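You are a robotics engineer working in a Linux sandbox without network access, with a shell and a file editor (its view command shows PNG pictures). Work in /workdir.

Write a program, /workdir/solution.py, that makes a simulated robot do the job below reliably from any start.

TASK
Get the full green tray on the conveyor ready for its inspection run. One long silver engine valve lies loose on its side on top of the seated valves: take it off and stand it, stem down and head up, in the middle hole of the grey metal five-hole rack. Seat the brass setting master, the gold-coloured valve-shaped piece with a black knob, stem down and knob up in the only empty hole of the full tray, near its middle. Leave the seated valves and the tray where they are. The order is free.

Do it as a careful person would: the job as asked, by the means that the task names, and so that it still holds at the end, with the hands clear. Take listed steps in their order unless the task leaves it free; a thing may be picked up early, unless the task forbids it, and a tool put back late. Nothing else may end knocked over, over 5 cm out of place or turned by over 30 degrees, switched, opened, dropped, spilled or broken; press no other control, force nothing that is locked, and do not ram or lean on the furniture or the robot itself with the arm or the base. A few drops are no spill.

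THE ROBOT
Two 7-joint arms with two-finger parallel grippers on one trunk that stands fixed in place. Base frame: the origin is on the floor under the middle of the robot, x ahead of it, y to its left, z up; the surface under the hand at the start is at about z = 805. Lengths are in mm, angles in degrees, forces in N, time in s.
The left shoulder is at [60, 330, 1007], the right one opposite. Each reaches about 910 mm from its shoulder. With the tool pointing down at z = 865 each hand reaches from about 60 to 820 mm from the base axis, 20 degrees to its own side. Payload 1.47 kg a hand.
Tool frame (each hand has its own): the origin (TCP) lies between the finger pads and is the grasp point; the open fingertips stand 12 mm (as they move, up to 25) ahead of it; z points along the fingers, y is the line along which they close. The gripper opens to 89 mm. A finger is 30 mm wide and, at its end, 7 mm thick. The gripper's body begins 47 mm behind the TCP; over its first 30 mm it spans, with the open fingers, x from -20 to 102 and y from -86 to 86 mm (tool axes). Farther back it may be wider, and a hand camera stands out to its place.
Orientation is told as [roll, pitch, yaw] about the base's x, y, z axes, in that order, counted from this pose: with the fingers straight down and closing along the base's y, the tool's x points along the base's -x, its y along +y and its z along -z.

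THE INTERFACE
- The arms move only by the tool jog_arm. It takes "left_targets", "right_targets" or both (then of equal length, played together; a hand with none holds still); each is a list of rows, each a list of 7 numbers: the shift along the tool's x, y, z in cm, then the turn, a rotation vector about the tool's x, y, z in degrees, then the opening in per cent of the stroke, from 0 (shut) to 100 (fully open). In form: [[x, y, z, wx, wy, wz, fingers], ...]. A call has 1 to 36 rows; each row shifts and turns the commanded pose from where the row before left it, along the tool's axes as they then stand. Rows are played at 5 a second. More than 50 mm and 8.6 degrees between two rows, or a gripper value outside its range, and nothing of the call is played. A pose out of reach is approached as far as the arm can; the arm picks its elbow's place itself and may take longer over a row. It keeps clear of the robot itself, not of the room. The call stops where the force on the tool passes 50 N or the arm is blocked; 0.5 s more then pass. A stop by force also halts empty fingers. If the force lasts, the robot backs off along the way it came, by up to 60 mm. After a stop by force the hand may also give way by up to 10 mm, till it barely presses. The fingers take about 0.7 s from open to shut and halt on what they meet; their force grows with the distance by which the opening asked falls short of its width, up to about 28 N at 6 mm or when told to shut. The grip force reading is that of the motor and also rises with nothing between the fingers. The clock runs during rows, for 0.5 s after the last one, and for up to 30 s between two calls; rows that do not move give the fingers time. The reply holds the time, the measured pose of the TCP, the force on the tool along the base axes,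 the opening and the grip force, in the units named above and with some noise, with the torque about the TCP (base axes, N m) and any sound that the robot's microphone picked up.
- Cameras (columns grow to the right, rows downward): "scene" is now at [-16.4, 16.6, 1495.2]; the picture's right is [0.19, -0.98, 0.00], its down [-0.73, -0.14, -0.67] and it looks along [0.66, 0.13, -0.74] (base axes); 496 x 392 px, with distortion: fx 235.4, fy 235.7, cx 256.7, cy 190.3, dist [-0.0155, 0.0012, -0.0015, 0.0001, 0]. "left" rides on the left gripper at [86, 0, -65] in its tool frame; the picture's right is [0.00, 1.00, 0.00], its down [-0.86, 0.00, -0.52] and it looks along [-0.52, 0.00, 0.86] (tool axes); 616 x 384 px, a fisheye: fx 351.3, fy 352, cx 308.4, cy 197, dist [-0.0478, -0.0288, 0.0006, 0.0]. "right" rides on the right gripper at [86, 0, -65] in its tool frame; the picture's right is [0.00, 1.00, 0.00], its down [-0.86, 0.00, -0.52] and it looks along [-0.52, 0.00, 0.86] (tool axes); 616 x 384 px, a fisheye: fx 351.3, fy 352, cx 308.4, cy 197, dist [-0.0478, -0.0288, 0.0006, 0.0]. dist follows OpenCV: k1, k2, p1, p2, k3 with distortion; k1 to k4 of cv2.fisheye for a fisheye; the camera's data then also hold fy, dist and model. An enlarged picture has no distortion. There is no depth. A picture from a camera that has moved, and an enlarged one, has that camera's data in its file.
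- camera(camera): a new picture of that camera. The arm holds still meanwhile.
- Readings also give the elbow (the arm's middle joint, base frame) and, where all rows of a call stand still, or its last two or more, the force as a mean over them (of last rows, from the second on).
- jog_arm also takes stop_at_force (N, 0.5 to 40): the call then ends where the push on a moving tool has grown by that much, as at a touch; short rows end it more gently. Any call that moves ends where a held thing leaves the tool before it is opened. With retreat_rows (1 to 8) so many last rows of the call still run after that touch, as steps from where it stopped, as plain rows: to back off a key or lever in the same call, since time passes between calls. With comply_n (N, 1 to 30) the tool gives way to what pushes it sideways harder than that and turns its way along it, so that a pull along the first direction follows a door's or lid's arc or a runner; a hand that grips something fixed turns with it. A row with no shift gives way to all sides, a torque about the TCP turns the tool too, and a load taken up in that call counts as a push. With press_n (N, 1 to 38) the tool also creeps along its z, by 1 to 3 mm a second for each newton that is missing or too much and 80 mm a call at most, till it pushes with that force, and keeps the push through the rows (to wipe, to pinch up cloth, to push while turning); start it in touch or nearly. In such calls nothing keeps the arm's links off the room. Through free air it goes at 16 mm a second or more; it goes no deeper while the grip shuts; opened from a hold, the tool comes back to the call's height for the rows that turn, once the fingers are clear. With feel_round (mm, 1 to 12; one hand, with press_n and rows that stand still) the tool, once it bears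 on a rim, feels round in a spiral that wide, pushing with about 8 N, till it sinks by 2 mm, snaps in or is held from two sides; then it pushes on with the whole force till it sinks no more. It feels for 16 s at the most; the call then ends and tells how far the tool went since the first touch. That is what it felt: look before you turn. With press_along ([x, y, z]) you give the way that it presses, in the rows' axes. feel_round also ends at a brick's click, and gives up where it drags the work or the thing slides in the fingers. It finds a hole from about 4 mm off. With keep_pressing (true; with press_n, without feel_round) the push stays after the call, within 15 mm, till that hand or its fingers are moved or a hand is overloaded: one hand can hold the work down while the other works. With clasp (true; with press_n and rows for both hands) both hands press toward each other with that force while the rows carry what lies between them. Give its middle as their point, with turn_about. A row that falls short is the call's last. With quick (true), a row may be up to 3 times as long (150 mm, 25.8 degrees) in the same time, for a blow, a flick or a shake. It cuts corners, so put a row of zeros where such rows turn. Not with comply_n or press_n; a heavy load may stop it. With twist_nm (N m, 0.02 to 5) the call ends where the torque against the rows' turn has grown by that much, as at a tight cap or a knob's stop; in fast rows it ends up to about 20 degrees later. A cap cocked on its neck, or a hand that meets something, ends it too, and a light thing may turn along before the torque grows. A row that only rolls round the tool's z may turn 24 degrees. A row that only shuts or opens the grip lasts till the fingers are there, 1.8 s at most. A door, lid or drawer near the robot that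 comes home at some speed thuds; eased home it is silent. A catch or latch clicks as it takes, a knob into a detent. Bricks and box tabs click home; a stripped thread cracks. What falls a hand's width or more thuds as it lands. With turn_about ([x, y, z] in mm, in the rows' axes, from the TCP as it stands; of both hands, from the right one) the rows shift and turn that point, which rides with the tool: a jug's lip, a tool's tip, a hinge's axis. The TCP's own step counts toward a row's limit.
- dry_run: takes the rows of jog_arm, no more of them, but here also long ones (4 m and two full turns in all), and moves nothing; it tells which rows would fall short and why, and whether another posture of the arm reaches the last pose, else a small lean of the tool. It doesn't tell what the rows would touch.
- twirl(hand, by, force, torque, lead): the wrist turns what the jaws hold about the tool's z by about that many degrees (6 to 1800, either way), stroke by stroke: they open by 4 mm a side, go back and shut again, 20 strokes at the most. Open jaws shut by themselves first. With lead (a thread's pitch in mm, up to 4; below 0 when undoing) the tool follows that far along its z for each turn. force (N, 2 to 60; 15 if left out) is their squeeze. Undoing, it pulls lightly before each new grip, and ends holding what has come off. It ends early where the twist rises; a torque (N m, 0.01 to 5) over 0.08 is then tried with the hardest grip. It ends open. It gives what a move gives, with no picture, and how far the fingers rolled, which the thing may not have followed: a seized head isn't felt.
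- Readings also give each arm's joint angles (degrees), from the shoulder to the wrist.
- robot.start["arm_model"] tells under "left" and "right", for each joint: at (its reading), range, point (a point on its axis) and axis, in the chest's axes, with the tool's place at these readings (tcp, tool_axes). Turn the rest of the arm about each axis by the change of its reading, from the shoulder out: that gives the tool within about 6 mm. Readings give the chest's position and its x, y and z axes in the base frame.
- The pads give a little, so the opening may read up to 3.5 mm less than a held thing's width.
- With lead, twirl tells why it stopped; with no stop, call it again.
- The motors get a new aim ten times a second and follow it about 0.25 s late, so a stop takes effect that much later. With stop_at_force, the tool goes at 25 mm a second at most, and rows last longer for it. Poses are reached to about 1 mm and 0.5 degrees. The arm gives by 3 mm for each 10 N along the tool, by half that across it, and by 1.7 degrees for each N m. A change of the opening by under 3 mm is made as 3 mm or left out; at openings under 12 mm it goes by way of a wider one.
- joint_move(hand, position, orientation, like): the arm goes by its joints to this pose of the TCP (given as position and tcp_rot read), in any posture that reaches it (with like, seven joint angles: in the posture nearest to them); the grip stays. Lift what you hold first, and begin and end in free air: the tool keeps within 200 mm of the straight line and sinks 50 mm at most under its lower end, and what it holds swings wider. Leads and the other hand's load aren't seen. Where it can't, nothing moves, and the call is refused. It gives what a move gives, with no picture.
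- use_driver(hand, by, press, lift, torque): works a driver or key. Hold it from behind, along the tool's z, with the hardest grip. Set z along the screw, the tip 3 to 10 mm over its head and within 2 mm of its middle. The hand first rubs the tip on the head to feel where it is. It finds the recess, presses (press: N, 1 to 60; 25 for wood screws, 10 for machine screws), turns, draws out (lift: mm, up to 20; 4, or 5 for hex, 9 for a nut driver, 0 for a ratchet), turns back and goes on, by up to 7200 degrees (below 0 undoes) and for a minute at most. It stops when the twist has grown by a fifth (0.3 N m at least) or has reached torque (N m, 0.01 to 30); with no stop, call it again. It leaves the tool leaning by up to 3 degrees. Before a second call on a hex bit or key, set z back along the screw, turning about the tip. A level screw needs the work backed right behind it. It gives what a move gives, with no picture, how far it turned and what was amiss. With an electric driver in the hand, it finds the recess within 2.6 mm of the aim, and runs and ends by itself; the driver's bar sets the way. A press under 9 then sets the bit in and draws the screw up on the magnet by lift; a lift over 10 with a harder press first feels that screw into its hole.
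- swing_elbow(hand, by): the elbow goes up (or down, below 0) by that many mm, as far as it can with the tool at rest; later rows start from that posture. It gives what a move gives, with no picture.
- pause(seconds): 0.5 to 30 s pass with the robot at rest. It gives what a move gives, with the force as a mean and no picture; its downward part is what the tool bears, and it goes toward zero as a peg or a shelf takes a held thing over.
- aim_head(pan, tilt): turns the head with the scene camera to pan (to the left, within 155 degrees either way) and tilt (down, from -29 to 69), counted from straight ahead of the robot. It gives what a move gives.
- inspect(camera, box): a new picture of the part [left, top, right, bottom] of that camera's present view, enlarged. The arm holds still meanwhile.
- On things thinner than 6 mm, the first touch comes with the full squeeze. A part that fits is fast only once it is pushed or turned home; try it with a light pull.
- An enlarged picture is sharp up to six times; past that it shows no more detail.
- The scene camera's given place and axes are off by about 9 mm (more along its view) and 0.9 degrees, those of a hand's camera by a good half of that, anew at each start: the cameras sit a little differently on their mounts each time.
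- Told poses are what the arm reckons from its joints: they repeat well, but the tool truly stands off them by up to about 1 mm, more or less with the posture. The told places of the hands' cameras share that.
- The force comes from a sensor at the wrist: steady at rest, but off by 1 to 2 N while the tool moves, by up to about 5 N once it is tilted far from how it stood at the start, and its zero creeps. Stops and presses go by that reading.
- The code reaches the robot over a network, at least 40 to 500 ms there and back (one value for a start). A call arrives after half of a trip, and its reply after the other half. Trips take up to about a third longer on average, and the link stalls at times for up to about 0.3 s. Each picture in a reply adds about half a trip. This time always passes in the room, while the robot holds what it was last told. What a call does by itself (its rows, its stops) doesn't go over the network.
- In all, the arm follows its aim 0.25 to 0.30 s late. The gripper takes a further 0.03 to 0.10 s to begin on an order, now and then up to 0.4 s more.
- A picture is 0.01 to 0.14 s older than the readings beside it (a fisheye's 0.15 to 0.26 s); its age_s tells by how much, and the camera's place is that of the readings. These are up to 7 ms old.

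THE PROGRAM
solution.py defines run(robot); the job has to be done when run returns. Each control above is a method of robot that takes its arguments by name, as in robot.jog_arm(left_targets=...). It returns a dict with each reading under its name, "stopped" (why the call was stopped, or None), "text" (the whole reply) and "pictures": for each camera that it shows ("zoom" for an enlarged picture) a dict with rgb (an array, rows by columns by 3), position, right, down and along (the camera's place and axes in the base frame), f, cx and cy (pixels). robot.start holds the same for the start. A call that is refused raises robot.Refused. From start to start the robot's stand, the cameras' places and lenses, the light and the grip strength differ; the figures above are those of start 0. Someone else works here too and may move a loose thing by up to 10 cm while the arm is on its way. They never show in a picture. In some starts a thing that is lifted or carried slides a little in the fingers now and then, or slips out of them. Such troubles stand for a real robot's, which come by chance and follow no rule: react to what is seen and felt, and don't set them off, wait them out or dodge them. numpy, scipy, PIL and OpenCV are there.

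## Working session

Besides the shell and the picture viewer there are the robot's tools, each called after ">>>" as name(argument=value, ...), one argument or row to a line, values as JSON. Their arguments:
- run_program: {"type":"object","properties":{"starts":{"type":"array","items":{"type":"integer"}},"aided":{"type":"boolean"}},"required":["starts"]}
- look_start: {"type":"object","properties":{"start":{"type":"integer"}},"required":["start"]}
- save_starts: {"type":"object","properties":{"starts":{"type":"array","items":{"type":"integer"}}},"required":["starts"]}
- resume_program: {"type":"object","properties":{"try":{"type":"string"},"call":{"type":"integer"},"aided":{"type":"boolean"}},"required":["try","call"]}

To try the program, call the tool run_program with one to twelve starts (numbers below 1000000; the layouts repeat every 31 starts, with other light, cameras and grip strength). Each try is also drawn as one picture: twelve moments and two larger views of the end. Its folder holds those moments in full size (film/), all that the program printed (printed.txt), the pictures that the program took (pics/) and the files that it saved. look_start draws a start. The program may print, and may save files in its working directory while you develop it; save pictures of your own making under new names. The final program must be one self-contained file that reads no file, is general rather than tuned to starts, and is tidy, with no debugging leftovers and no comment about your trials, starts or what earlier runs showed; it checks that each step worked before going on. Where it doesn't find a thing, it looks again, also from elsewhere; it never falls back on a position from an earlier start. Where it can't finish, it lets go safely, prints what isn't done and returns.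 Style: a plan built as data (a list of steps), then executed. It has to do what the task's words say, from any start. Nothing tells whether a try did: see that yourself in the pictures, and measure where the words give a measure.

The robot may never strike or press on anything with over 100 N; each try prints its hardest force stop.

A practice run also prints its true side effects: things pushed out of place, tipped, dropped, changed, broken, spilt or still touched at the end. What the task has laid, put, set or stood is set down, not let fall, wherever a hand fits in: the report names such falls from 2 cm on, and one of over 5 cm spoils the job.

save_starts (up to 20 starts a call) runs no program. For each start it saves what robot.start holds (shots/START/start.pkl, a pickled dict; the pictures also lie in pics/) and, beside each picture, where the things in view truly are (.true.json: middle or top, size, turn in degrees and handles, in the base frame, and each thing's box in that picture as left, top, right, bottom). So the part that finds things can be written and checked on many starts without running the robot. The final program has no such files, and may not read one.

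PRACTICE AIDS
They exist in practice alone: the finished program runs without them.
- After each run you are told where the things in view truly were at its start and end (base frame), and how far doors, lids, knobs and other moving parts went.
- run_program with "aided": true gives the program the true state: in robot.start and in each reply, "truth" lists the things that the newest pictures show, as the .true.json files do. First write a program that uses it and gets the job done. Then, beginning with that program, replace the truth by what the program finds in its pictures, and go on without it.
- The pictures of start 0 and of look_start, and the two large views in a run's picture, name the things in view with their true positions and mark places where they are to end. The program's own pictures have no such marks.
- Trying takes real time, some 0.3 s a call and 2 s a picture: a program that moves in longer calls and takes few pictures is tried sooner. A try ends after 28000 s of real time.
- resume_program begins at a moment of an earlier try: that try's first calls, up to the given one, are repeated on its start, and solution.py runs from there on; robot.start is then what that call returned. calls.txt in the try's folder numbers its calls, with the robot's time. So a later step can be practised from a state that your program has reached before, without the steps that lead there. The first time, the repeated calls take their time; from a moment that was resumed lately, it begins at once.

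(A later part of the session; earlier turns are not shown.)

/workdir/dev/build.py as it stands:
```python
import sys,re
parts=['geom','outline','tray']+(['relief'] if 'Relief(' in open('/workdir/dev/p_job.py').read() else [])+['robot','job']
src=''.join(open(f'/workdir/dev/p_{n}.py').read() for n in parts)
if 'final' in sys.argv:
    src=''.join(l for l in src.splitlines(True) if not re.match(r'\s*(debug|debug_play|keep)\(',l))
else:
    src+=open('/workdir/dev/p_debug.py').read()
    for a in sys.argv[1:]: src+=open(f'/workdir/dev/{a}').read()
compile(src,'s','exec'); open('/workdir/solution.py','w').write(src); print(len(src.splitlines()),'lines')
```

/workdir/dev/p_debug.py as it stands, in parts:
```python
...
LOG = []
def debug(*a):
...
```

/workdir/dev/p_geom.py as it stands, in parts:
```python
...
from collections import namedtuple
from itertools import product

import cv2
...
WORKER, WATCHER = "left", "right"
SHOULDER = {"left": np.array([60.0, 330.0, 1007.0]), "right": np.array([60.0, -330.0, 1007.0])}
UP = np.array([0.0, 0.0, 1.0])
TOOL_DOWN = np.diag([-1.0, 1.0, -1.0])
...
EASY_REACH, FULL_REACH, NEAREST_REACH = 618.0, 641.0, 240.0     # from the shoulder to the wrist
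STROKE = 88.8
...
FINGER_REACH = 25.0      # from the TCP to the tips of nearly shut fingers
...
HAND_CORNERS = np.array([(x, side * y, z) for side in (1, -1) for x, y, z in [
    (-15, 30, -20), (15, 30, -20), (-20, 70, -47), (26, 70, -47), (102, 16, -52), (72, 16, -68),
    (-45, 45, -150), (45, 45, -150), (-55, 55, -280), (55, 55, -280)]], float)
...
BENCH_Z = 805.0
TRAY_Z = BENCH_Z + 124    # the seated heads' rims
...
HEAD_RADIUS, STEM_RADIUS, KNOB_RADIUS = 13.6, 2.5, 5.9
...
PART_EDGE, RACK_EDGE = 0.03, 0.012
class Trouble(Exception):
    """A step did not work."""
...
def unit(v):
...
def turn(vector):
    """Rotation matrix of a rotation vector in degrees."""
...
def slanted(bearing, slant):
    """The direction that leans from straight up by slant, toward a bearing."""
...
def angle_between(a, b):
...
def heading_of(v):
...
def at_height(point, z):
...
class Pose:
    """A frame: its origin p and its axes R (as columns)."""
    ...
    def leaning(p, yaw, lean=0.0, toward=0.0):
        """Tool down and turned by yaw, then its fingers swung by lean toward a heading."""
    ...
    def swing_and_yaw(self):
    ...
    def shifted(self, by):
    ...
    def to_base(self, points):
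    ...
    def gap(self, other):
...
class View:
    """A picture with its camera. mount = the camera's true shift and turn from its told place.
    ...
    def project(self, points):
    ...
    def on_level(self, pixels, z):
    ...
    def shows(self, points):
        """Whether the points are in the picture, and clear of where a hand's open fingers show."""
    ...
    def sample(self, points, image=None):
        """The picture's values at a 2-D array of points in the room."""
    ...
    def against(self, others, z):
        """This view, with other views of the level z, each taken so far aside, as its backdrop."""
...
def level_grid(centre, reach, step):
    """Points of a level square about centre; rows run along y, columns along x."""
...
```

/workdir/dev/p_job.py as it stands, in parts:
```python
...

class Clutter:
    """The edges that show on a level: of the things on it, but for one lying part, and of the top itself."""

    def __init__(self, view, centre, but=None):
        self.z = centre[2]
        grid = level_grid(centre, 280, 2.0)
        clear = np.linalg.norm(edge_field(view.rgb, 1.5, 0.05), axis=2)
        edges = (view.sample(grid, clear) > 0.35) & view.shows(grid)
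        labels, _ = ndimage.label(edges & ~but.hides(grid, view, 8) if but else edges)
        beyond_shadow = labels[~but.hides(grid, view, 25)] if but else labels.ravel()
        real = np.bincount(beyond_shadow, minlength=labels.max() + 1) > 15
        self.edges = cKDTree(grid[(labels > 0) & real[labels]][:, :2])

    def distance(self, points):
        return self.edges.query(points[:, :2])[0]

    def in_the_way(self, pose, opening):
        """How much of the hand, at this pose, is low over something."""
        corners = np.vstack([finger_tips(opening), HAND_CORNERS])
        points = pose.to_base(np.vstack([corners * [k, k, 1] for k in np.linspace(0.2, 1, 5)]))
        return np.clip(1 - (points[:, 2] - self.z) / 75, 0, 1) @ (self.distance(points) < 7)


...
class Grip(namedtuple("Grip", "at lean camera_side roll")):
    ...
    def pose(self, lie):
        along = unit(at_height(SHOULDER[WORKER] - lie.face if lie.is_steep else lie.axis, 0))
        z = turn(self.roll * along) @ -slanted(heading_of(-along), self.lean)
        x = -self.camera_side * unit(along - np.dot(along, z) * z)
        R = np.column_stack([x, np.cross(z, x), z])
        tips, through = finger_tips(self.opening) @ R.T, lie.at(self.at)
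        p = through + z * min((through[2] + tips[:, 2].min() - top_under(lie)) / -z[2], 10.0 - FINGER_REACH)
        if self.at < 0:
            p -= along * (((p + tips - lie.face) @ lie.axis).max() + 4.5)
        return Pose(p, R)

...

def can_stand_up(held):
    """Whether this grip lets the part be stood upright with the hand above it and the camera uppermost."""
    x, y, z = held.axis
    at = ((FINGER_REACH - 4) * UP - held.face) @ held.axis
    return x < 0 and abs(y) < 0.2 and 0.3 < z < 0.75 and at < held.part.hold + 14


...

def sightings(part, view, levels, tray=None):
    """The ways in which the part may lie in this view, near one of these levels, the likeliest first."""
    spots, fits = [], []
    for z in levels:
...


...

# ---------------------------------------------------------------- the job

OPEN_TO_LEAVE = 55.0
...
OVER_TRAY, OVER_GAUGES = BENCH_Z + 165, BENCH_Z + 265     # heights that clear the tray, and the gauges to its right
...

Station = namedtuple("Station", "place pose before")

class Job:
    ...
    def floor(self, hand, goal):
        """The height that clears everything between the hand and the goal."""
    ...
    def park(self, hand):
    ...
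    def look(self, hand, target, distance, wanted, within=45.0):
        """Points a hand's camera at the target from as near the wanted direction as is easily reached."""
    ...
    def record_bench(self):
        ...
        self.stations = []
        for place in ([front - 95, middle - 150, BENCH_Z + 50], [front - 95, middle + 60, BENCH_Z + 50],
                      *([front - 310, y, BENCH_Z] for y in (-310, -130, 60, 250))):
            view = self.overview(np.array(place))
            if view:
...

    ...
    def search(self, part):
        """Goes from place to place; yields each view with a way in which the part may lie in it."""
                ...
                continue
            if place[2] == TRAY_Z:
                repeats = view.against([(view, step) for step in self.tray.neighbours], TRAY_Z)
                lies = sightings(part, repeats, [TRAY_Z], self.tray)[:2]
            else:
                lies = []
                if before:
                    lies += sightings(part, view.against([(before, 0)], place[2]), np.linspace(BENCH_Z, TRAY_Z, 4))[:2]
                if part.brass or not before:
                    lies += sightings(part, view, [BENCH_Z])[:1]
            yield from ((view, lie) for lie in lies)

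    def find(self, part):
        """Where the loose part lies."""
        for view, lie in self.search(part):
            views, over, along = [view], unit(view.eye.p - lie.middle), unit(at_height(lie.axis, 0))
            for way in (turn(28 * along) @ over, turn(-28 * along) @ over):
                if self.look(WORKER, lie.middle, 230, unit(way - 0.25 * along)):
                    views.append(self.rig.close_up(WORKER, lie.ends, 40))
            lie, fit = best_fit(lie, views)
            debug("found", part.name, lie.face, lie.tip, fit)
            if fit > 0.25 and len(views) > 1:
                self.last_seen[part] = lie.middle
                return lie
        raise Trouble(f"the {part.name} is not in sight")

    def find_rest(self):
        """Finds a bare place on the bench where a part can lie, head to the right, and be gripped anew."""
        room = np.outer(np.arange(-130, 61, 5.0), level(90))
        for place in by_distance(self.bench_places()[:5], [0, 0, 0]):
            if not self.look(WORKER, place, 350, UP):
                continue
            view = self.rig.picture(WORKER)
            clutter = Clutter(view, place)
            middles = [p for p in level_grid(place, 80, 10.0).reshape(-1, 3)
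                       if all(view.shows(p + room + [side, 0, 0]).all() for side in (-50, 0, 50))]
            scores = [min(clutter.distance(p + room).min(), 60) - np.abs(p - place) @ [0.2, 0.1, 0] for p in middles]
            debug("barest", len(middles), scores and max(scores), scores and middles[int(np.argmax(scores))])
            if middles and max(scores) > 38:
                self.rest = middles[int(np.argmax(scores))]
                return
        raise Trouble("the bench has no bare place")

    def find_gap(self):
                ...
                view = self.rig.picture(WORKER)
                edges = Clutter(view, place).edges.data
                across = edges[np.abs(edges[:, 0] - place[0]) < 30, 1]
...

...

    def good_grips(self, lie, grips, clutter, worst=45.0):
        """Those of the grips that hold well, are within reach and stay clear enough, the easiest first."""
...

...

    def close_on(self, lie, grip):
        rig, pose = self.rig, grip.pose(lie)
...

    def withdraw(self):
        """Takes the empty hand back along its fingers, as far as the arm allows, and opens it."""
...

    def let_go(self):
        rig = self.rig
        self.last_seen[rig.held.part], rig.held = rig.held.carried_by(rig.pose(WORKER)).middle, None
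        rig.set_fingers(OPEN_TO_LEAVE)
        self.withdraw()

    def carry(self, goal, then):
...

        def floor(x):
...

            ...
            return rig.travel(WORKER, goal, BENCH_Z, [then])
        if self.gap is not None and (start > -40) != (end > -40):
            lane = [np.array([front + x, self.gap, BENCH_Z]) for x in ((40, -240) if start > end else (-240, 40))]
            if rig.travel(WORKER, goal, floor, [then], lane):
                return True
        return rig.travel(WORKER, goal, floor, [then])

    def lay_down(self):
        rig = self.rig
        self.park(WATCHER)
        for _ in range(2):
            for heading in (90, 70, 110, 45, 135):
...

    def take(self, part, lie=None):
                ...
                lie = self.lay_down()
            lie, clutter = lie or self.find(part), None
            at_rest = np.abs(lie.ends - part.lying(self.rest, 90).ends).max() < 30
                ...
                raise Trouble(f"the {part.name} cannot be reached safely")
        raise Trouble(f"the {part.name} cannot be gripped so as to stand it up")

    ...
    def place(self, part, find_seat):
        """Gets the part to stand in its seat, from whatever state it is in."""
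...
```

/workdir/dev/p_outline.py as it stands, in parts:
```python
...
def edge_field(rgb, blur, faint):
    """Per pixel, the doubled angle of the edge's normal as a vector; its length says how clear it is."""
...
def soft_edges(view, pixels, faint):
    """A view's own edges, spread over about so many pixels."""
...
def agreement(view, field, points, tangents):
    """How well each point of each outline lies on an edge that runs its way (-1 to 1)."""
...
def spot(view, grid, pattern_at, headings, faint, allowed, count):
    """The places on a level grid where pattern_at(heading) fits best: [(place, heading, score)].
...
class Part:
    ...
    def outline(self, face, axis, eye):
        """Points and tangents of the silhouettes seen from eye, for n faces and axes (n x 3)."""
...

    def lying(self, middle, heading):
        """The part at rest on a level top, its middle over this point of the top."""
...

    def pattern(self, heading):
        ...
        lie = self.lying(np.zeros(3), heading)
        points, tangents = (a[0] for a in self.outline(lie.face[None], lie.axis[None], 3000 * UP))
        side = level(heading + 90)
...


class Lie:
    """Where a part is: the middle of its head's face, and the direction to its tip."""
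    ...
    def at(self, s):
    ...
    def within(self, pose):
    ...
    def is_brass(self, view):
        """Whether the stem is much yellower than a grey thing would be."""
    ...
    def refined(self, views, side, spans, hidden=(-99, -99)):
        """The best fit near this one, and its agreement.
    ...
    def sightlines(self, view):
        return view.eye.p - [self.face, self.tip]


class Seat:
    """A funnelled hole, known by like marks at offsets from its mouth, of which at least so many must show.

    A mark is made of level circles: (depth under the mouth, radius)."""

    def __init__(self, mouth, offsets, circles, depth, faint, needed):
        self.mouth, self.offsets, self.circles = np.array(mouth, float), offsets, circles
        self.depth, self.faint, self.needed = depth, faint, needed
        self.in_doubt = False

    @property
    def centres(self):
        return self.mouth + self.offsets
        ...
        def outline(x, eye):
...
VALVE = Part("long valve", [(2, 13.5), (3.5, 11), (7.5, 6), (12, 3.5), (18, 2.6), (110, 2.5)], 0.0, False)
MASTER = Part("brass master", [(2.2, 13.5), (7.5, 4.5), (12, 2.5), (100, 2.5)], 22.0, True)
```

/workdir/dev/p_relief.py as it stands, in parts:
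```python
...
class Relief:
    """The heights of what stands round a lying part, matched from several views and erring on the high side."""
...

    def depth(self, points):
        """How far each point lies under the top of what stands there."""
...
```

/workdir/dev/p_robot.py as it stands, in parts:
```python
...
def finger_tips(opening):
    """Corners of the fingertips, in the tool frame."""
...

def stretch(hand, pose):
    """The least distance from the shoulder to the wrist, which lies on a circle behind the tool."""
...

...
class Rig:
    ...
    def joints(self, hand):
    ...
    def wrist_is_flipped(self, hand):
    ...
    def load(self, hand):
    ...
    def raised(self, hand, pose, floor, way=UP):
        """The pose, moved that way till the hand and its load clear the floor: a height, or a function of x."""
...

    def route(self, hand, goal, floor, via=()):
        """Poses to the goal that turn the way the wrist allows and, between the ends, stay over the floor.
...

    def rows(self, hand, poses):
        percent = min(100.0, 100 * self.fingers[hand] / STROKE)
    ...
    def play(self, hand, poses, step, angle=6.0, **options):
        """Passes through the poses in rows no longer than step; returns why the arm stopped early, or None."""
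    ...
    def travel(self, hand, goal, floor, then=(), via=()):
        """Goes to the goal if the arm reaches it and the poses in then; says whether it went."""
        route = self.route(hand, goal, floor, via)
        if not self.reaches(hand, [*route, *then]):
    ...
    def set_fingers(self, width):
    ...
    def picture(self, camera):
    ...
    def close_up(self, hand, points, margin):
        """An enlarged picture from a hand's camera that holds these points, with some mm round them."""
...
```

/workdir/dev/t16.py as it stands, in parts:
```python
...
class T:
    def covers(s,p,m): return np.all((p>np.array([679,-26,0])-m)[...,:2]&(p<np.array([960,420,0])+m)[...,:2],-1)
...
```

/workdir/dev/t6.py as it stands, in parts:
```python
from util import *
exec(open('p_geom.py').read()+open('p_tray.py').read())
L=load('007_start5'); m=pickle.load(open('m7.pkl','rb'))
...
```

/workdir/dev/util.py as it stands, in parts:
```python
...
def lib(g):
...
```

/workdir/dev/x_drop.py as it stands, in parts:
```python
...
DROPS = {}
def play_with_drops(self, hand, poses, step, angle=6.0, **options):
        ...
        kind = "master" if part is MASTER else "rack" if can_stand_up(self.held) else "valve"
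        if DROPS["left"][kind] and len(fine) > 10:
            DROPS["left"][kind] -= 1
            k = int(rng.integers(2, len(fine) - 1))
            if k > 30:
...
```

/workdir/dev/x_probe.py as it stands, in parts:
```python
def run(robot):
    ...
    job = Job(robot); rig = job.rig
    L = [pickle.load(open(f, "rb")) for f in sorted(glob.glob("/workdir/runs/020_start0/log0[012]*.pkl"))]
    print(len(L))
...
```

View /workdir/pics/s.png

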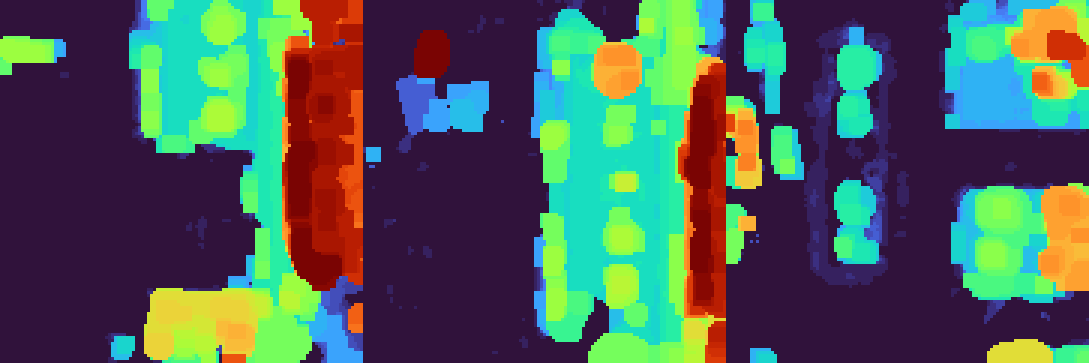

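```bash
cd /workdir/dev; python3 - <<'E'
def sub(f,pairs):
    s=open(f).read()
    for a,b in pairs:
        assert s.count(a)==1,(f,a,s.count(a))
        s=s.replace(a,b)
    open(f,'w').write(s)
def between(f,a,b):
    s=open(f).read(); i=s.index(a); return s[i:s.index(b,i)]
sub('p_geom.py',[("from itertools import product\n","from functools import lru_cache, partial\nfrom itertools import product\n")])
sub('p_outline.py',[
(between('p_outline.py','    def lying(self','        points, tangents = (a[0]'),
'''    def lying(self, middle, heading, pitch=0.0):
        """The part at rest on a level top, its middle over this point of the top; then its tip pitched down."""
        slope = np.arctan((HEAD_RADIUS - STEM_RADIUS) / (self.length - 2))
        centre = middle + (HEAD_RADIUS + 0.3 - np.sin(slope) * self.length / 2) * UP
        axis = slanted(heading, 90 + np.degrees(slope) + pitch)
        return Lie(self, centre - axis * self.length / 2, axis)

    def pattern(self, heading, pitch):
        """The lying part from above; its stem's edges must not run on past its ends, nor beside it."""
        lie = self.lying(np.zeros(3), heading, pitch)
'''),
('''        return view.eye.p - [self.face, self.tip]
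''','''        return view.eye.p - [self.face, self.tip]

    def at_true_depth(self, views):
        """Of all the lies that have this one's head and line in the first view, the one that fits all views best."""
        heights, pitches = np.array(list(product(np.arange(BENCH_Z + 10, TRAY_Z + 70, 2.5), range(-100, 101, 2)))).T
        sight = unit(self.sightlines(views[0])[0])
        faces = self.face + np.outer(heights - self.face[2], sight / sight[2])
        axes = turn(np.outer(pitches, unit(np.cross(sight, self.axis)))) @ self.axis
        possible = faces[:, 2] + axes[:, 2] * self.part.length > BENCH_Z - 5
        faces, axes, scores = faces[possible], axes[possible], 0.0
        for view in views:
            field = soft_edges(view, 1.5 * view.focal[0] / np.linalg.norm(self.face - view.eye.p), PART_EDGE)
            scores += agreement(view, field, *self.part.outline(faces, axes, view.eye.p)).mean(1)
        return Lie(self.part, faces[np.argmax(scores)], axes[np.argmax(scores)])
''')])
sub('p_robot.py',[
('''def stretch(hand, pose):''','''@lru_cache
def hand_points(opening):
    """Points all through a hand, in the tool frame."""
    corners = np.vstack([finger_tips(opening), HAND_CORNERS + np.sign(HAND_CORNERS) * [0, opening / 2 - 10, 0]])
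    blocks = [corners[(corners[:, 2] >= low) & (corners[:, 2] <= high)]
              for low, high in ((-20, FINGER_REACH), (-47, -20), (-150, -47), (-280, -150))]
    points = np.vstack([np.linspace(block[:, None], block, 9).reshape(-1, 3) for block in blocks])
    return points[np.unique(points // 4, axis=0, return_index=True)[1]]


def stretch(hand, pose):'''),
(between('p_robot.py','    def route(self','    def rows(self'),
'''    def route(self, hand, stops, floor):
        """Poses by way of the stops that turn the way the wrist allows and, but for the last, stay over the floor."""
        def arm_heading(pose):
            return heading_of(pose.to_base([0, 0, -200.0]) - SHOULDER[hand])

        here, lead = self.pose(hand), self.held.middle if self.load(hand) else np.zeros(3)
        swing, yaw = here.swing_and_yaw()
        wrist = self.joints(hand)[6] * (1 if hand == "left" else -1)
        yaw += 360 * round((arm_heading(here) + 180 + wrist - yaw) / 360)
        poses = [here]
        for stop in stops:
            new_swing, new_yaw = stop.swing_and_yaw()
            middle = yaw if here.gap(stop)[1] < 10 else arm_heading(stop) + 180
            new_yaw += 360 * round((middle - new_yaw) / 360)
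            degrees = np.linalg.norm(new_swing - swing) + abs(new_yaw - yaw)
            start, way = here.to_base(lead), stop.to_base(lead) - here.to_base(lead)
            for t in np.linspace(0, 1, 2 + int(max(np.linalg.norm(way) / 70, degrees / 18)))[1:]:
                R = turn(swing + t * (new_swing - swing)) @ turn((yaw + t * (new_yaw - yaw)) * UP) @ TOOL_DOWN
                poses.append(Pose(start + t * way - R @ lead, R))
            here, swing, yaw = stop, new_swing, new_yaw
        return [*(self.raised(hand, pose, floor) for pose in poses), here]

'''),
("self.route(hand, goal, floor, via)","self.route(hand, [*via, goal], floor)"),
])
sub('p_job.py',[
(between('p_job.py','class Clutter','def can_stand_up'),
'''def edges_on(view, centre):
    """The places of the edges that show on a level round this centre, as a tree of x and y."""
    grid = level_grid(centre, 280, 2.0)
    clear = np.linalg.norm(edge_field(view.rgb, 1.5, 0.05), axis=2)
    labels, _ = ndimage.label((view.sample(grid, clear) > 0.35) & view.shows(grid))
    return cKDTree(grid[(labels > 0) & (np.bincount(labels.ravel()) > 15)[labels]][:, :2])


def top_under(lie):
    """The height over which fingers pass clear of what a part lies on."""
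    top = min(lie.face[2] - HEAD_RADIUS, lie.tip[2] - STEM_RADIUS)
    for known, margin in ((BENCH_Z, 2.5), (TRAY_Z, 4.5)):
        if -30 < top - known < 10:
            return known + margin
    return top + 1.5


class Grip(namedtuple("Grip", "at lean camera_side roll")):
    """A way to take a part between the fingertips, so far along it from its head's face.

    The fingers lean toward its tip by lean, and from above it round its axis by roll.
    The camera is on its head's side (camera_side 1) or on its tip's side (-1)."""

    @property
    def width(self):
        return 2 * (KNOB_RADIUS if self.at < 0 else STEM_RADIUS)

    @property
    def opening(self):
        return self.width + (10 if self.roll else 14)

    def pose(self, lie):
        along = lie.axis
        above = turn(self.roll * along) @ unit(UP - along[2] * along + [1e-6, 0, 0])
        z = np.sin(np.radians(self.lean)) * along - np.cos(np.radians(self.lean)) * above
        x = -self.camera_side * unit(along - np.dot(along, z) * z)
        R = np.column_stack([x, np.cross(z, x), z])
        tips, through = finger_tips(self.opening) @ R.T, lie.at(self.at)
        p = through + z * min((through[2] + tips[:, 2].min() - top_under(lie)) / max(-z[2], 0.1), 10 - FINGER_REACH)
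        if self.at < 0:
            p -= (along - z * np.dot(along, z) * lie.is_steep) * (((p + tips - lie.face) @ along).max() + 4.5)
        return Pose(p, R)

    def fits(self, lie, pose):
        """Whether the part's axis lies well between the fingers, and its head clear of them."""
        held = lie.within(pose)
        x, _, z = held.at(np.arange(-lie.part.knob, 0) if self.at < 0 else np.arange(15, lie.part.length)).T
        head = held.at(1.0) + np.outer(np.linspace(-HEAD_RADIUS, HEAD_RADIUS, 9), np.cross(held.axis, [0, 1, 0]))
        in_the_way = (np.abs(head[:, 0]) < 15.5) & (head[:, 2] < FINGER_REACH)
        return np.sum((np.abs(x) < 14) & (z < FINGER_REACH - 1.5)) >= 6 and not in_the_way.any()


def upright_grips(lie):
    styles = product((31, 44), range(-180, 180, 20)) if lie.is_steep else [(31, 0)]
    return [Grip(lie.part.hold, lean, 1, roll) for lean, roll in styles]


def carrying_grips(lie):
    rolls = range(-180, 180, 20) if lie.is_steep else (0, -12, 12, -22, 22, -32, 32, -45, 45)
    styles = product({lie.part.hold, 38.0, 58.0, 75.0, 90.0}, (25, 15, 0, -15, -30, -40, -50), (1, -1), rolls)
    return [Grip(at, 6 + side * slant, side, roll) for at, slant, side, roll in styles]


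'''),
(between('p_job.py','def sightings(','# ---------------------------------------------------------------- the job'),
'''def sightings(part, view, guesses, tray=None):
    """The ways in which the part may lie in this view, near one of these levels and pitches, the likeliest first."""
    spots, fits = [], []
    for z, pitch in guesses:
        grid = level_grid(view.on_level(view.size / 2, z + 4), 220, 1.0)
        spots += [(*each, pitch) for each in spot(
            view, grid, partial(part.pattern, pitch=pitch), np.arange(0, 360, 5 if pitch else 3), PART_EDGE,
            tray.covers(grid, 25) if tray else 1, 3)]
    spots = sorted(spots, key=lambda each: -each[2])[:3 + len(guesses) // 2]
    for middle, heading, score, pitch in spots:
        for flip in (0, 180) if score > max(0.12, 0.65 * spots[0][2]) else ():
            lie = part.lying(middle - 4 * UP, heading + flip, pitch)
            spans = [30, 0.5, 12, 0.5, 12] if tray else [30, 20, 10, 35, 10]
            lie, fit = lie.refined([view], lie.sightlines(view), spans)
            debug("spot", part.name, middle, heading + flip, pitch, score, lie.face, lie.tip, fit)
            if fit > 0.3 and view.shows(lie.face) and lie.is_brass(view) == part.brass:
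                fits.append((fit, lie))
    return [lie for _, lie in sorted(fits, key=lambda pair: -pair[0])]


def best_fit(lie, views):
    """The part's place in these views: flat on the bench or the tray, unless it fits much better otherwise."""
    free = lie.at_true_depth(views)
    free, free_fit = free.refined(views, free.sightlines(views[0]), [16, 12, 4, 16, 4])
    top = BENCH_Z if lie.middle[2] < (BENCH_Z + TRAY_Z) / 2 else TRAY_Z
    face, tip = (views[0].on_level(views[0].project(end), top + radius)
                 for end, radius in ((lie.face, HEAD_RADIUS), (lie.tip, STEM_RADIUS)))
    flat = lie.part.lying(at_height((face + tip) / 2, top), heading_of(tip - face))
    flat, flat_fit = flat.refined(views, UP, [12, 0.5, 8, 0.5, 8])
    debug("best_fit", flat.face, flat.tip, flat_fit, "free", free.face, free.tip, free_fit)
    return (free, free_fit) if free_fit > flat_fit + 0.12 else (flat, flat_fit)


'''),
('''        for place in ([front - 95, middle - 150, BENCH_Z + 50], [front - 95, middle + 60, BENCH_Z + 50],
''','''        for place in (*([front - 95, middle + y, BENCH_Z + 50] for y in (-190, 0, 190)),
'''),
(between('p_job.py','            if place[2] == TRAY_Z:','    def find_rest'),
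'''            if place[2] == TRAY_Z:
                repeats = view.against([(view, step) for step in self.tray.neighbours], TRAY_Z)
                lies = sightings(part, repeats, [(TRAY_Z, 0)], self.tray)[:2]
            else:
                lies = sightings(part, view.against([(before, 0)], place[2]), FALLEN)[:2] if before else []
                if part.brass or not before:
                    lies += sightings(part, view, [(BENCH_Z, 0)])[:1]
            yield from ((view, lie) for lie in lies)

    def find(self, part):
        """Where the loose part lies."""
        for view, lie in self.search(part):
            for leeway in (70, 0):
                views, over = [view], unit(view.eye.p - lie.middle)
                along = unit(at_height(lie.axis, 0))
                target = lie.middle + over * max(0, BENCH_Z - lie.middle[2])
                for way in (turn(28 * along) @ over, turn(-28 * along) @ over):
                    if self.look(WORKER, target, 240, unit(way - 0.25 * along)):
                        views.append(self.rig.close_up(WORKER, lie.ends, 25 + leeway / 2))
                lie, fit = best_fit(lie, views)
                if fit < 0.15 or np.linalg.norm(lie.middle - target) < 30:
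                    break
            debug("found", part.name, lie.face, lie.tip, fit)
            if fit > 0.25 and len(views) > 1:
                self.last_seen[part] = lie.middle
                return lie
        raise Trouble(f"the {part.name} is not in sight")

    def relief_round(self, lie):
        """The heights round a part, or None if it lies on the bare place or on the tray's level top."""
        if np.abs(lie.ends - lie.part.lying(self.rest, 90).ends).max() < 30:
            return None
        if top_under(lie) > TRAY_Z and self.tray.covers(lie.middle, 30):
            return None
        ways = (UP, *(slanted(bearing, 22) for bearing in (0, 90, 180, 270)))
        views = [self.rig.picture(WORKER) for way in ways if self.look(WORKER, lie.middle, 320, way, 20)]
        if len(views) < 3:
            raise Trouble(f"what stands round the {lie.part.name} cannot be seen")
        relief = Relief(views, lie)
        debug_relief(relief, lie)
        return relief

'''),
("            clutter = Clutter(view, place)\n","            edges = edges_on(view, place)\n"),
("min(clutter.distance(p + room).min(), 60) - np.abs(p - place) @ [0.2, 0.1, 0] for p in middles]","min(edges.query((p + room)[:, :2])[0].min(), 60) - np.abs(p - place) @ [0.2, 0.1, 0]\n                      for p in middles]"),
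("Clutter(view, place).edges.data","edges_on(view, place).data"),
(between('p_job.py','    def good_grips','    def close_on'),
'''    def good_grips(self, lie, grips, relief, worst):
        """Those of the grips that hold well, are within reach and are no riskier than worst, the easiest first."""
        options = []
        for grip in grips:
            pose = grip.pose(lie)
            reach = stretch(WORKER, pose)
            clearance = pose.to_base(HAND_CORNERS)[:, 2].min() - top_under(lie)
            if reach < FULL_REACH and clearance > 12 and pose.R[2, 2] < -0.35 and grip.fits(lie, pose):
                risk = relief.risk(pose, grip.opening, (0, 12, 30, 55)) if relief else 0.0
                misses = sum(20 / (1 + pose.gap(miss)[0] / 8 + pose.gap(miss)[1] / 30) for miss in self.misses)
                effort = abs(grip.at - lie.part.hold) / 30 + angle_between(pose.R[:, 2], -UP) / 15 + 6 * abs(pose.R[2, 1])
                effort += (grip.camera_side < 0) + max(0, reach - EASY_REACH) / 5 + reach / 300
                if risk + misses / 4 < worst:
                    options.append((effort + risk + misses, risk, grip))
        debug("grips", len(options), [(round(float(c), 1), round(float(k), 1), tuple(s)) for c, k, s in sorted(options)[:4]])
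        return [grip for *_, grip in sorted(options)[:20]]

    def hover(self, lie, grips, relief):
        """Goes to just short of the first of these grips that the arm reaches, and returns it; or None."""
        for grip in grips:
            pose = grip.pose(lie)
            for back in (70, 100, 130):
                short = pose.shifted(-back * pose.R[:, 2])
                if not relief or not relief.risk(short, STROKE, [-8]):
                    if self.rig.travel(WORKER, short, self.floor(WORKER, pose), then=[pose]):
                        return grip
                    break
        return None

    def pick(self, lie, grips, relief, worst):
        """Picks the part up with one of these grips; says whether the arm reached any."""
        rig, part = self.rig, lie.part
        grips = self.good_grips(lie, grips, relief, worst)
        grip = self.hover(lie, grips, relief)
        if grips and (not grip or rig.wrist_is_flipped(WORKER) and not lie.is_steep):
            self.park(WORKER)
            grip = self.hover(lie, grips, relief)
        if not grip:
            return False
        above = UP - lie.is_steep * rig.pose(WORKER).R[:, 2]
        seen, fit = lie.refined([rig.close_up(WORKER, lie.ends, 20)], above, [6, 0.2, 6, 0.2, 6])
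        debug("hover", tuple(grip), seen.face, seen.tip, fit)
        if fit < 0.3 or np.linalg.norm(seen.face - lie.face) > 7:
            raise Trouble(f"the {part.name} is no longer where it was seen")
        self.close_on(Lie(part, seen.face - 0.7 * np.dot(seen.face - lie.face, seen.axis) * seen.axis, seen.axis), grip)
        return True

'''),
(between('p_job.py','    def withdraw','    def let_go'),
'''    def withdraw(self, floor):
        """Takes the empty hand back along its fingers and over the floor, as far as the arm allows, and opens it."""
        rig = self.rig
        back = rig.pose(WORKER).shifted(10 * UP - 70 * rig.pose(WORKER).R[:, 2])
        rig.play(WORKER, [back, rig.raised(WORKER, back, floor)], 15.0)
        rig.set_fingers(STROKE)

'''),
("        rig.set_fingers(OPEN_TO_LEAVE)\n        self.withdraw()","        rig.set_fingers(OPEN_TO_LEAVE)\n        self.withdraw(BENCH_Z)"),
("            self.withdraw()\n","            self.withdraw(OVER_TRAY)\n"),
(between('p_job.py','        if self.gap is not None and','    def lay_down'),
'''        if self.gap is not None and (start > -40) != (end > -40):
            yaw = 180 * round((rig.pose(WORKER) if start > end else goal).swing_and_yaw()[1] / 180)
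            for leans in ((0, 35), (20, 55)):
                lane = [Pose.leaning([front + x, self.gap, BENCH_Z], yaw, lean) for x, lean in zip((-240, 25), leans)]
                lane = [pose.shifted(-pose.R @ rig.held.middle) for pose in lane]
                if rig.travel(WORKER, goal, floor, [then], lane[::-1] if start > end else lane):
                    return True
        return rig.travel(WORKER, goal, floor, [then])

'''),
(between('p_job.py','            lie, clutter = lie or','        raise Trouble(f"the {part.name} cannot be gripped'),
'''            lie = lie or self.find(part)
            relief = self.relief_round(lie)
            if not (self.pick(lie, upright_grips(lie), relief, 6) or self.pick(lie, carrying_grips(lie), relief, 12)):
                raise Trouble(f"the {part.name} cannot be reached safely")
'''),
('''Station = namedtuple''','''# Levels and pitches at which a fallen part is looked for
FALLEN = [*((z, 0) for z in np.linspace(BENCH_Z, TRAY_Z, 4)), (BENCH_Z + 40, 40), (BENCH_Z + 80, 55)]

Station = namedtuple'''),
])
s=open('p_relief.py').read()
s=s[:s.index('    def depth(')]+'''    def risk(self, pose, opening, backs):
        """By how many mm a hand comes nearer than 6 mm to these heights, so far back from this pose."""
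        points = np.vstack([pose.to_base(hand_points(opening) - back * UP) for back in backs])
        cells = np.round((points - self.corner)[:, 1::-1] / self.CELL).T
        return max(0.0, np.max(ndimage.map_coordinates(self.tops, cells, order=0, cval=BENCH_Z) + 6 - points[:, 2]))
'''
open('p_relief.py','w').write(s)
s=open('p_debug.py').read()
s+='''def debug_relief(relief, lie):
    pickle.dump(dict(tops=relief.tops, corner=relief.corner, face=lie.face, axis=lie.axis, brass=lie.part.brass), open("relief%03d.pkl" % len(LOG), "wb"))
'''
open('p_debug.py','w').write(s)
sub('build.py',[("(debug|debug_play|keep)","(debug|debug_play|debug_relief|keep)")])
E
cat > t26.py <<'E'
from util import *
lib(globals())
import time
L=load('020_start0'); V=[None]+[View(e['pic'],e['mount']) for e in L]
for k,f,t in ((58,[545.13,347.27,796.55],[506.22,439.17,802.92]),(61,[566.58,328.65,843.99],[485.68,379.7,873.14]),(61,[584.22,341.79,804.8],[524.5,417.2,777.45])):
    lie=Lie(MASTER,f,np.subtract(t,f)); t0=time.time()
    d=lie.at_true_depth(V[k:k+3]); print(d.face,d.tip,time.time()-t0)
    best_fit(lie,V[k:k+3])
for part in (VALVE,MASTER):
    lie=part.lying(np.array([400,200,805.]),90)
    for g in upright_grips(lie):
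        p=g.pose(lie); print(g,p.p,p.R[:,2],g.fits(lie,p),can_stand_up(lie.within(p)),lie.within(p).face,p.to_base(HAND_CORNERS)[:,2].min())
    print(sorted((g.at,g.lean,g.camera_side) for g in carrying_grips(lie) if g.roll==0 and g.fits(lie,g.pose(lie))))
    lie=Lie(part,[315,-275,923],-UP)
    g=upright_grips(lie)[9]; p=g.pose(lie); print(g,p.p,p.R[:,2],g.fits(lie,p),can_stand_up(lie.within(p)),lie.within(p).face)
print(len(hand_points(19.0)))
E
python3 t26.py; grep -h "^held" /workdir/runs/019*/debug.txt
```

```text
[551.61 332.31 860.  ] [520.09 406.42 800.73] 2.629068613052368
best_fit [548.57 340.56 818.71] [509.75 432.2  808.97] 0.03 free [554.48 324.92 865.03] [522.46 398.77 805.7 ] 0.67
[554.92 323.47 865.  ] [522.07 397.13 805.89] 2.135960817337036
best_fit [576.37 338.59 818.44] [507.76 410.43 806.95] 0.04 free [554.5  323.82 865.34] [522.47 397.97 806.38] 0.64
[552.8  327.05 862.5 ] [520.32 401.17 803.76] 1.8741531372070312
best_fit [576.38 338.58 818.41] [507.75 410.41 807.  ] 0.04 free [554.49 323.83 865.33] [522.44 397.96 806.36] 0.64
Grip(at=38.0, lean=31, camera_side=1, roll=0) [400.   173.61 835.23] [-0.    0.42 -0.91] True True [32.57  0.    2.76] 838.9873397595998
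[(38.0, -44, 1), (38.0, -34, 1), (38.0, -24, 1), (38.0, -19, -1), (38.0, -9, -1), (38.0, -9, 1), (38.0, 6, -1), (38.0, 6, 1), (38.0, 21, -1), (38.0, 21, 1), (38.0, 31, 1), (38.0, 36, -1), (38.0, 46, -1), (58.0, -44, 1), (58.0, -34, 1), (58.0, -24, 1), (58.0, -19, -1), (58.0, -9, -1), (58.0, -9, 1), (58.0, 6, -1), (58.0, 6, 1), (58.0, 21, -1), (58.0, 21, 1), (58.0, 31, 1), (58.0, 36, -1), (58.0, 46, -1), (58.0, 56, -1), (75.0, -9, -1), (75.0, -9, 1), (75.0, 6, -1), (75.0, 6, 1), (75.0, 21, -1), (75.0, 21, 1), (75.0, 31, 1), (75.0, 36, -1), (75.0, 46, -1), (75.0, 56, -1), (90.0, 6, -1), (90.0, 6, 1), (90.0, 21, -1), (90.0, 21, 1), (90.0, 31, 1), (90.0, 36, -1), (90.0, 46, -1), (90.0, 56, -1)]
Grip(at=38.0, lean=31, camera_side=1, roll=0) [ 327.86 -275.    892.73] [-0.86 -0.   -0.52] True True [32.57  0.   -4.57]
Grip(at=-11.0, lean=31, camera_side=1, roll=0) [400.   123.41 836.26] [-0.    0.42 -0.91] True True [-17.27  -0.    26.96] 841.198651559892
[(-11.0, -9, -1), (-11.0, -9, 1), (-11.0, 6, -1), (-11.0, 6, 1), (-11.0, 21, -1), (-11.0, 21, 1), (-11.0, 31, 1), (-11.0, 36, -1), (-11.0, 46, -1), (-11.0, 56, -1), (38.0, -44, 1), (38.0, -34, 1), (38.0, -24, 1), (38.0, -19, -1), (38.0, -9, -1), (38.0, -9, 1), (38.0, 6, -1), (38.0, 6, 1), (38.0, 21, -1), (38.0, 21, 1), (38.0, 31, 1), (38.0, 36, -1), (38.0, 46, -1), (58.0, -44, 1), (58.0, -34, 1), (58.0, -24, 1), (58.0, -19, -1), (58.0, -9, -1), (58.0, -9, 1), (58.0, 6, -1), (58.0, 6, 1), (58.0, 21, -1), (58.0, 21, 1), (58.0, 31, 1), (58.0, 36, -1), (58.0, 46, -1), (58.0, 56, -1), (75.0, 6, -1), (75.0, 6, 1), (75.0, 21, -1), (75.0, 21, 1), (75.0, 31, 1), (75.0, 36, -1), (75.0, 46, -1), (75.0, 56, -1), (90.0, 6, -1), (90.0, 6, 1), (90.0, 31, 1), (90.0, 36, -1), (90.0, 46, -1), (90.0, 56, -1)]
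Grip(at=-11.0, lean=31, camera_side=1, roll=0) [ 323.46 -275.    949.05] [-0.86 -0.   -0.52] True True [-17.97   0.    20.67]
1191
held [33.83 -0.21 41.25] [-0.91 -0.   -0.42]
held [32.42 -0.77  3.15] [-0.86 -0.    0.51]
held [-17.71  -0.42  25.97] [-0.85  0.01  0.52]
held [31.74  0.2  49.08] [-0.82  0.   -0.57]
held [89.95 -0.35 15.99] [-1.   -0.    0.09]
held [32.7  -0.35  3.73] [-0.86  0.    0.51]
held [-16.88   0.39  27.55] [-0.85 -0.    0.52]
held [88.92 -0.32 14.11] [-0.99  0.    0.12]
held [-17.73  -0.05  26.32] [-0.86  0.01  0.52]
held [34.87  0.43 41.71] [-0.91 -0.   -0.42]
held [32.68  0.48  3.  ] [-0.86 -0.    0.51]
held [-18.52   0.26  26.54] [-0.85 -0.    0.52]
held [-17.9    0.41  26.08] [-0.85 -0.01  0.52]
```

```bash
cd /workdir/dev; python3 - <<'E'
s=open('p_job.py').read()
s=s.replace("p -= (along - z * np.dot(along, z) * lie.is_steep) * (((p","p -= along * (((p")
open('p_job.py','w').write(s)
s=open('x_drop.py').read()
s=s.replace('''        if DROPS["left"][kind] and len(fine) > 10:
''','''        ks = [k for k in range(2, len(fine) - 1) if ZONE[kind][0] < mids[k][0] - front < ZONE[kind][1] and mids[k][1] < ZONE[kind][2]]
        if DROPS["left"][kind] and len(fine) > 10 and ks:
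''').replace("k = int(rng.integers(2, len(fine) - 1))","k = int(rng.choice(ks))")
s+="ZONE = dict(valve=(-999, 999, 999), rack=(-999, 999, 999), master=(-999, 999, 999))\n"
open('x_drop.py','w').write(s)
open('x_lane.py','w').write("N_DROPS = dict(valve=1, rack=0, master=1)\nZONE.update(valve=(-160, 0, 999), master=(-160, 0, 999))\n")
E
python3 build.py x_drop.py x_lane.py
```

```text
1622 lines
```

>>> run_program(
  starts=[0,5,7],
  aided=true,
)

```text
start 0: the program ran to its end; ended at 1006 s after 460 calls; force stops 0; side effects: none; picture: runs/023_start0/film.png
truly, at the start (base frame, mm): long engine valve middle [770.0, 45.0, 938.0], turned 180.0 degrees; third rack hole top [315.0, -275.0, 813.0], turned 0.0 degrees; brass setting master middle [360.0, 220.0, 814.0], turned 0.0 degrees; gauge power button middle [455.0, -177.0, 857.0], slid to -0.0 (shut 0.0, open 4.0); gauge set button middle [455.0, -223.0, 857.0], slid to -0.0 (shut 0.0, open 4.0); leak tester flap middle [573.0, -360.0, 1016.0], turned to 100.0 degrees (shut 0.0, open 100.0); valve sample rack middle [315.0, -275.0, 826.0], turned 0.0 degrees; conveyor emergency stop middle [572.0, -50.0, 893.0], slid to 0.0 (shut 0.0, open 8.0); leak test button middle [445.0, -390.0, 851.0], slid to -0.0 (shut 0.0, open 4.0); power switch middle [578.0, 10.0, 872.0], turned to 90.0 degrees (shut 0.0, open 90.0); outfeed out button middle [578.0, 160.0, 865.0], slid to -0.0 (shut 0.0, open 4.0); outfeed in button middle [578.0, 205.0, 865.0], slid to -0.0 (shut 0.0, open 4.0); belt stop button middle [578.0, 115.0, 865.0], slid to -0.0 (shut 0.0, open 4.0); tray clamp switch middle [578.0, 65.0, 872.0], turned to 0.0 degrees (shut 0.0, open 90.0); infeed out button middle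 [578.0, 250.0, 865.0], slid to -0.0 (shut 0.0, open 4.0); infeed in button middle [578.0, 295.0, 865.0], slid to -0.0 (shut 0.0, open 4.0)
truly, at the end (base frame, mm): long engine valve middle [318.0, -275.0, 868.0], turned 144.0 degrees; third rack hole top [315.0, -275.0, 813.0], turned 0.0 degrees; brass setting master middle [818.0, 138.0, 891.0], turned -18.0 degrees; reject bin middle [330.0, -550.0, 835.0], turned 2.0 degrees; rework bin middle [330.0, -670.0, 835.0], turned -3.0 degrees; first clamp rod middle [596.0, 487.0, 874.0], slid to -0.0 (shut 0.0, open 32.0); infeed in button middle [578.0, 295.0, 865.0], slid to -0.0 (shut 0.0, open 4.0); magnetic lifter middle [413.0, -454.0, 814.0], turned 80.0 degrees; leak test button middle [445.0, -390.0, 851.0], slid to -0.0 (shut 0.0, open 4.0); leak tester flap middle [573.0, -360.0, 1016.0], turned to 100.0 degrees (shut 0.0, open 100.0); infeed out button middle [578.0, 250.0, 865.0], slid to -0.0 (shut 0.0, open 4.0); air lever middle [550.0, -540.0, 871.0], turned to 90.0 degrees (shut 0.0, open 90.0); engine valve middle [679.0, 421.0, 882.0], turned 0.0 degrees; engine valve middle [678.0, 373.0, 882.0], turned 0.0 degrees; outfeed in button middle [578.0, 205.0, 865.0], slid to -0.0 (shut 0.0, open 4.0); engine valve middle [679.0, 326.0, 882.0], turned 0.0 degrees
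truly, parts that move: gauge power button slides from 0 (shut) to 4 (open) mm: -0 at the start, -0 to -0 on the way, -0 at the end; gauge set button slides from 0 (shut) to 4 (open) mm: -0 at the start, -0 to -0 on the way, -0 at the end; leak tester flap turns from 0 (shut) to 100 (open) degrees: 100 at the start, 100 to 100 on the way, 100 at the end; conveyor emergency stop slides from 0 (shut) to 8 (open) mm: 0 at the start, 0 to 0 on the way, 0 at the end; leak test button slides from 0 (shut) to 4 (open) mm: -0 at the start, -0 to -0 on the way, -0 at the end; power switch turns from 0 (shut) to 90 (open) degrees: 90 at the start, 90 to 90 on the way, 90 at the end; outfeed out button slides from 0 (shut) to 4 (open) mm: -0 at the start, -0 to -0 on the way, -0 at the end; outfeed in button slides from 0 (shut) to 4 (open) mm: -0 at the start, -0 to -0 on the way, -0 at the end
forced drop l [637. 380. 975.]
Trying to stand the loose valve in the rack's middle hole: the long valve slipped out of the fingers.
forced drop b [ 637.  380. 1012.]
Trying to seat the brass master in the tray's empty hole: the brass master slipped out of the fingers.
Done.

start 5: the program ran to its end; ended at 959 s after 423 calls; force stops 0; side effects: none; picture: runs/023_start5/film.png
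truly, at the start (base frame, mm): long engine valve middle [720.0, -5.0, 938.0], turned 180.0 degrees; third rack hole top [265.0, -325.0, 813.0], turned 0.0 degrees; brass setting master middle [310.0, 170.0, 814.0], turned 0.0 degrees; gauge power button middle [405.0, -227.0, 857.0], slid to -0.0 (shut 0.0, open 4.0); gauge set button middle [405.0, -273.0, 857.0], slid to -0.0 (shut 0.0, open 4.0); conveyor emergency stop middle [522.0, -100.0, 893.0], slid to 0.0 (shut 0.0, open 8.0); leak tester flap middle [523.0, -410.0, 1016.0], turned to 100.0 degrees (shut 0.0, open 100.0); power switch middle [528.0, -40.0, 872.0], turned to 90.0 degrees (shut 0.0, open 90.0); valve sample rack middle [265.0, -325.0, 826.0], turned 0.0 degrees; outfeed out button middle [528.0, 110.0, 865.0], slid to -0.0 (shut 0.0, open 4.0); belt stop button middle [528.0, 65.0, 865.0], slid to -0.0 (shut 0.0, open 4.0); outfeed in button middle [528.0, 155.0, 865.0], slid to -0.0 (shut 0.0, open 4.0); tray clamp switch middle [528.0, 15.0, 872.0], turned to 0.0 degrees (shut 0.0, open 90.0); infeed out button middle [528.0, 200.0, 865.0], slid to -0.0 (shut 0.0, open 4.0); engine valve middle [629.0, 88.0, 882.0], turned 0.0 degrees; engine valve middle [629.0, 135.0, 882.0], turned 0.0 degrees
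truly, at the end (base frame, mm): long engine valve middle [266.0, -329.0, 868.0], turned -81.0 degrees; third rack hole top [265.0, -325.0, 813.0], turned 0.0 degrees; brass setting master middle [769.0, 89.0, 891.0], turned 18.0 degrees; leak tester flap middle [523.0, -410.0, 1016.0], turned to 100.0 degrees (shut 0.0, open 100.0); reject bin middle [280.0, -600.0, 835.0], turned 2.0 degrees; first clamp rod middle [546.0, 437.0, 874.0], slid to -0.0 (shut 0.0, open 32.0); leak test button middle [395.0, -440.0, 851.0], slid to -0.0 (shut 0.0, open 4.0); magnetic lifter middle [363.0, -504.0, 814.0], turned 80.0 degrees; rework bin middle [280.0, -720.0, 835.0], turned -3.0 degrees; infeed in button middle [528.0, 245.0, 865.0], slid to -0.0 (shut 0.0, open 4.0); engine valve middle [629.0, 370.0, 882.0], turned 0.0 degrees; air lever middle [500.0, -590.0, 871.0], turned to 90.0 degrees (shut 0.0, open 90.0); engine valve middle [629.0, 323.0, 882.0], turned 0.0 degrees; valve sample rack middle [265.0, -325.0, 826.0], turned 0.0 degrees; infeed out button middle [528.0, 200.0, 865.0], slid to -0.0 (shut 0.0, open 4.0); engine valve middle [651.0, 347.0, 882.0], turned 0.0 degrees
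truly, parts that move: gauge power button slides from 0 (shut) to 4 (open) mm: -0 at the start, -0 to -0 on the way, -0 at the end; gauge set button slides from 0 (shut) to 4 (open) mm: -0 at the start, -0 to -0 on the way, -0 at the end; conveyor emergency stop slides from 0 (shut) to 8 (open) mm: 0 at the start, 0 to 0 on the way, 0 at the end; leak tester flap turns from 0 (shut) to 100 (open) degrees: 100 at the start, 100 to 100 on the way, 100 at the end; power switch turns from 0 (shut) to 90 (open) degrees: 90 at the start, 90 to 90 on the way, 90 at the end; outfeed out button slides from 0 (shut) to 4 (open) mm: -0 at the start, -0 to -0 on the way, -0 at the end; belt stop button slides from 0 (shut) to 4 (open) mm: -0 at the start, -0 to -0 on the way, -0 at the end; outfeed in button slides from 0 (shut) to 4 (open) mm: -0 at the start, -0 to -0 on the way, -0 at the end
forced drop l [587. 338. 975.]
Trying to stand the loose valve in the rack's middle hole: the long valve slipped out of the fingers.
forced drop b [ 543.  338. 1003.]
Trying to seat the brass master in the tray's empty hole: the brass master slipped out of the fingers.
Trying to seat the brass master in the tray's empty hole: the left arm did not get there: it fell short.
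Done.

start 7: the program ran to its end; ended at 1106 s after 506 calls; force stops 0; side effects: none; picture: runs/023_start7/film.png
truly, at the start (base frame, mm): long engine valve middle [770.0, -5.0, 938.0], turned 180.0 degrees; third rack hole top [315.0, -325.0, 813.0], turned 0.0 degrees; brass setting master middle [360.0, 170.0, 814.0], turned 0.0 degrees; gauge power button middle [455.0, -227.0, 857.0], slid to -0.0 (shut 0.0, open 4.0); gauge set button middle [455.0, -273.0, 857.0], slid to -0.0 (shut 0.0, open 4.0); leak tester flap middle [573.0, -410.0, 1016.0], turned to 100.0 degrees (shut 0.0, open 100.0); conveyor emergency stop middle [572.0, -100.0, 893.0], slid to 0.0 (shut 0.0, open 8.0); valve sample rack middle [315.0, -325.0, 826.0], turned 0.0 degrees; power switch middle [578.0, -40.0, 872.0], turned to 90.0 degrees (shut 0.0, open 90.0); leak test button middle [445.0, -440.0, 851.0], slid to -0.0 (shut 0.0, open 4.0); tray clamp switch middle [578.0, 15.0, 872.0], turned to 0.0 degrees (shut 0.0, open 90.0); engine valve middle [679.0, -53.0, 882.0], turned 0.0 degrees; outfeed out button middle [578.0, 110.0, 865.0], slid to -0.0 (shut 0.0, open 4.0); engine valve middle [702.0, -76.0, 882.0], turned 0.0 degrees; outfeed in button middle [578.0, 155.0, 865.0], slid to -0.0 (shut 0.0, open 4.0); belt stop button middle [578.0, 65.0, 865.0], slid to -0.0 (shut 0.0, open 4.0)
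truly, at the end (base frame, mm): long engine valve middle [318.0, -326.0, 868.0], turned 11.0 degrees; third rack hole top [315.0, -325.0, 813.0], turned 0.0 degrees; brass setting master middle [819.0, 89.0, 891.0], turned 8.0 degrees; reject bin middle [330.0, -600.0, 835.0], turned 2.0 degrees; first clamp rod middle [596.0, 437.0, 874.0], slid to -0.0 (shut 0.0, open 32.0); leak test button middle [445.0, -440.0, 851.0], slid to -0.0 (shut 0.0, open 4.0); leak tester flap middle [573.0, -410.0, 1016.0], turned to 100.0 degrees (shut 0.0, open 100.0); magnetic lifter middle [413.0, -504.0, 814.0], turned 80.0 degrees; rework bin middle [330.0, -720.0, 835.0], turned -3.0 degrees; valve sample rack middle [315.0, -325.0, 826.0], turned 0.0 degrees; infeed in button middle [578.0, 245.0, 865.0], slid to -0.0 (shut 0.0, open 4.0); air lever middle [550.0, -590.0, 871.0], turned to 90.0 degrees (shut 0.0, open 90.0); engine valve middle [679.0, 370.0, 882.0], turned 0.0 degrees; infeed out button middle [578.0, 200.0, 865.0], slid to -0.0 (shut 0.0, open 4.0); engine valve middle [679.0, 323.0, 882.0], turned 0.0 degrees; engine valve middle [679.0, 276.0, 882.0], turned 0.0 degrees
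truly, parts that move: gauge power button slides from 0 (shut) to 4 (open) mm: -0 at the start, -0 to -0 on the way, -0 at the end; gauge set button slides from 0 (shut) to 4 (open) mm: -0 at the start, -0 to -0 on the way, -0 at the end; leak tester flap turns from 0 (shut) to 100 (open) degrees: 100 at the start, 100 to 100 on the way, 100 at the end; conveyor emergency stop slides from 0 (shut) to 8 (open) mm: 0 at the start, 0 to 0 on the way, 0 at the end; power switch turns from 0 (shut) to 90 (open) degrees: 90 at the start, 90 to 90 on the way, 90 at the end; leak test button slides from 0 (shut) to 4 (open) mm: -0 at the start, -0 to -0 on the way, -0 at the end; tray clamp switch turns from 0 (shut) to 90 (open) degrees: 0 at the start, 0 to 0 on the way, 0 at the end; outfeed out button slides from 0 (shut) to 4 (open) mm: -0 at the start, -0 to -0 on the way, -0 at the end
forced drop l [593. 334. 983.]
Trying to stand the loose valve in the rack's middle hole: the long valve slipped out of the fingers.
Trying to seat the brass master in the tray's empty hole: the brass master slipped out of the fingers.
Trying to seat the brass master in the tray's empty hole: the brass master slipped out of the fingers.
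Trying to seat the brass master in the tray's empty hole: the brass master slipped out of the fingers.
Done.
```

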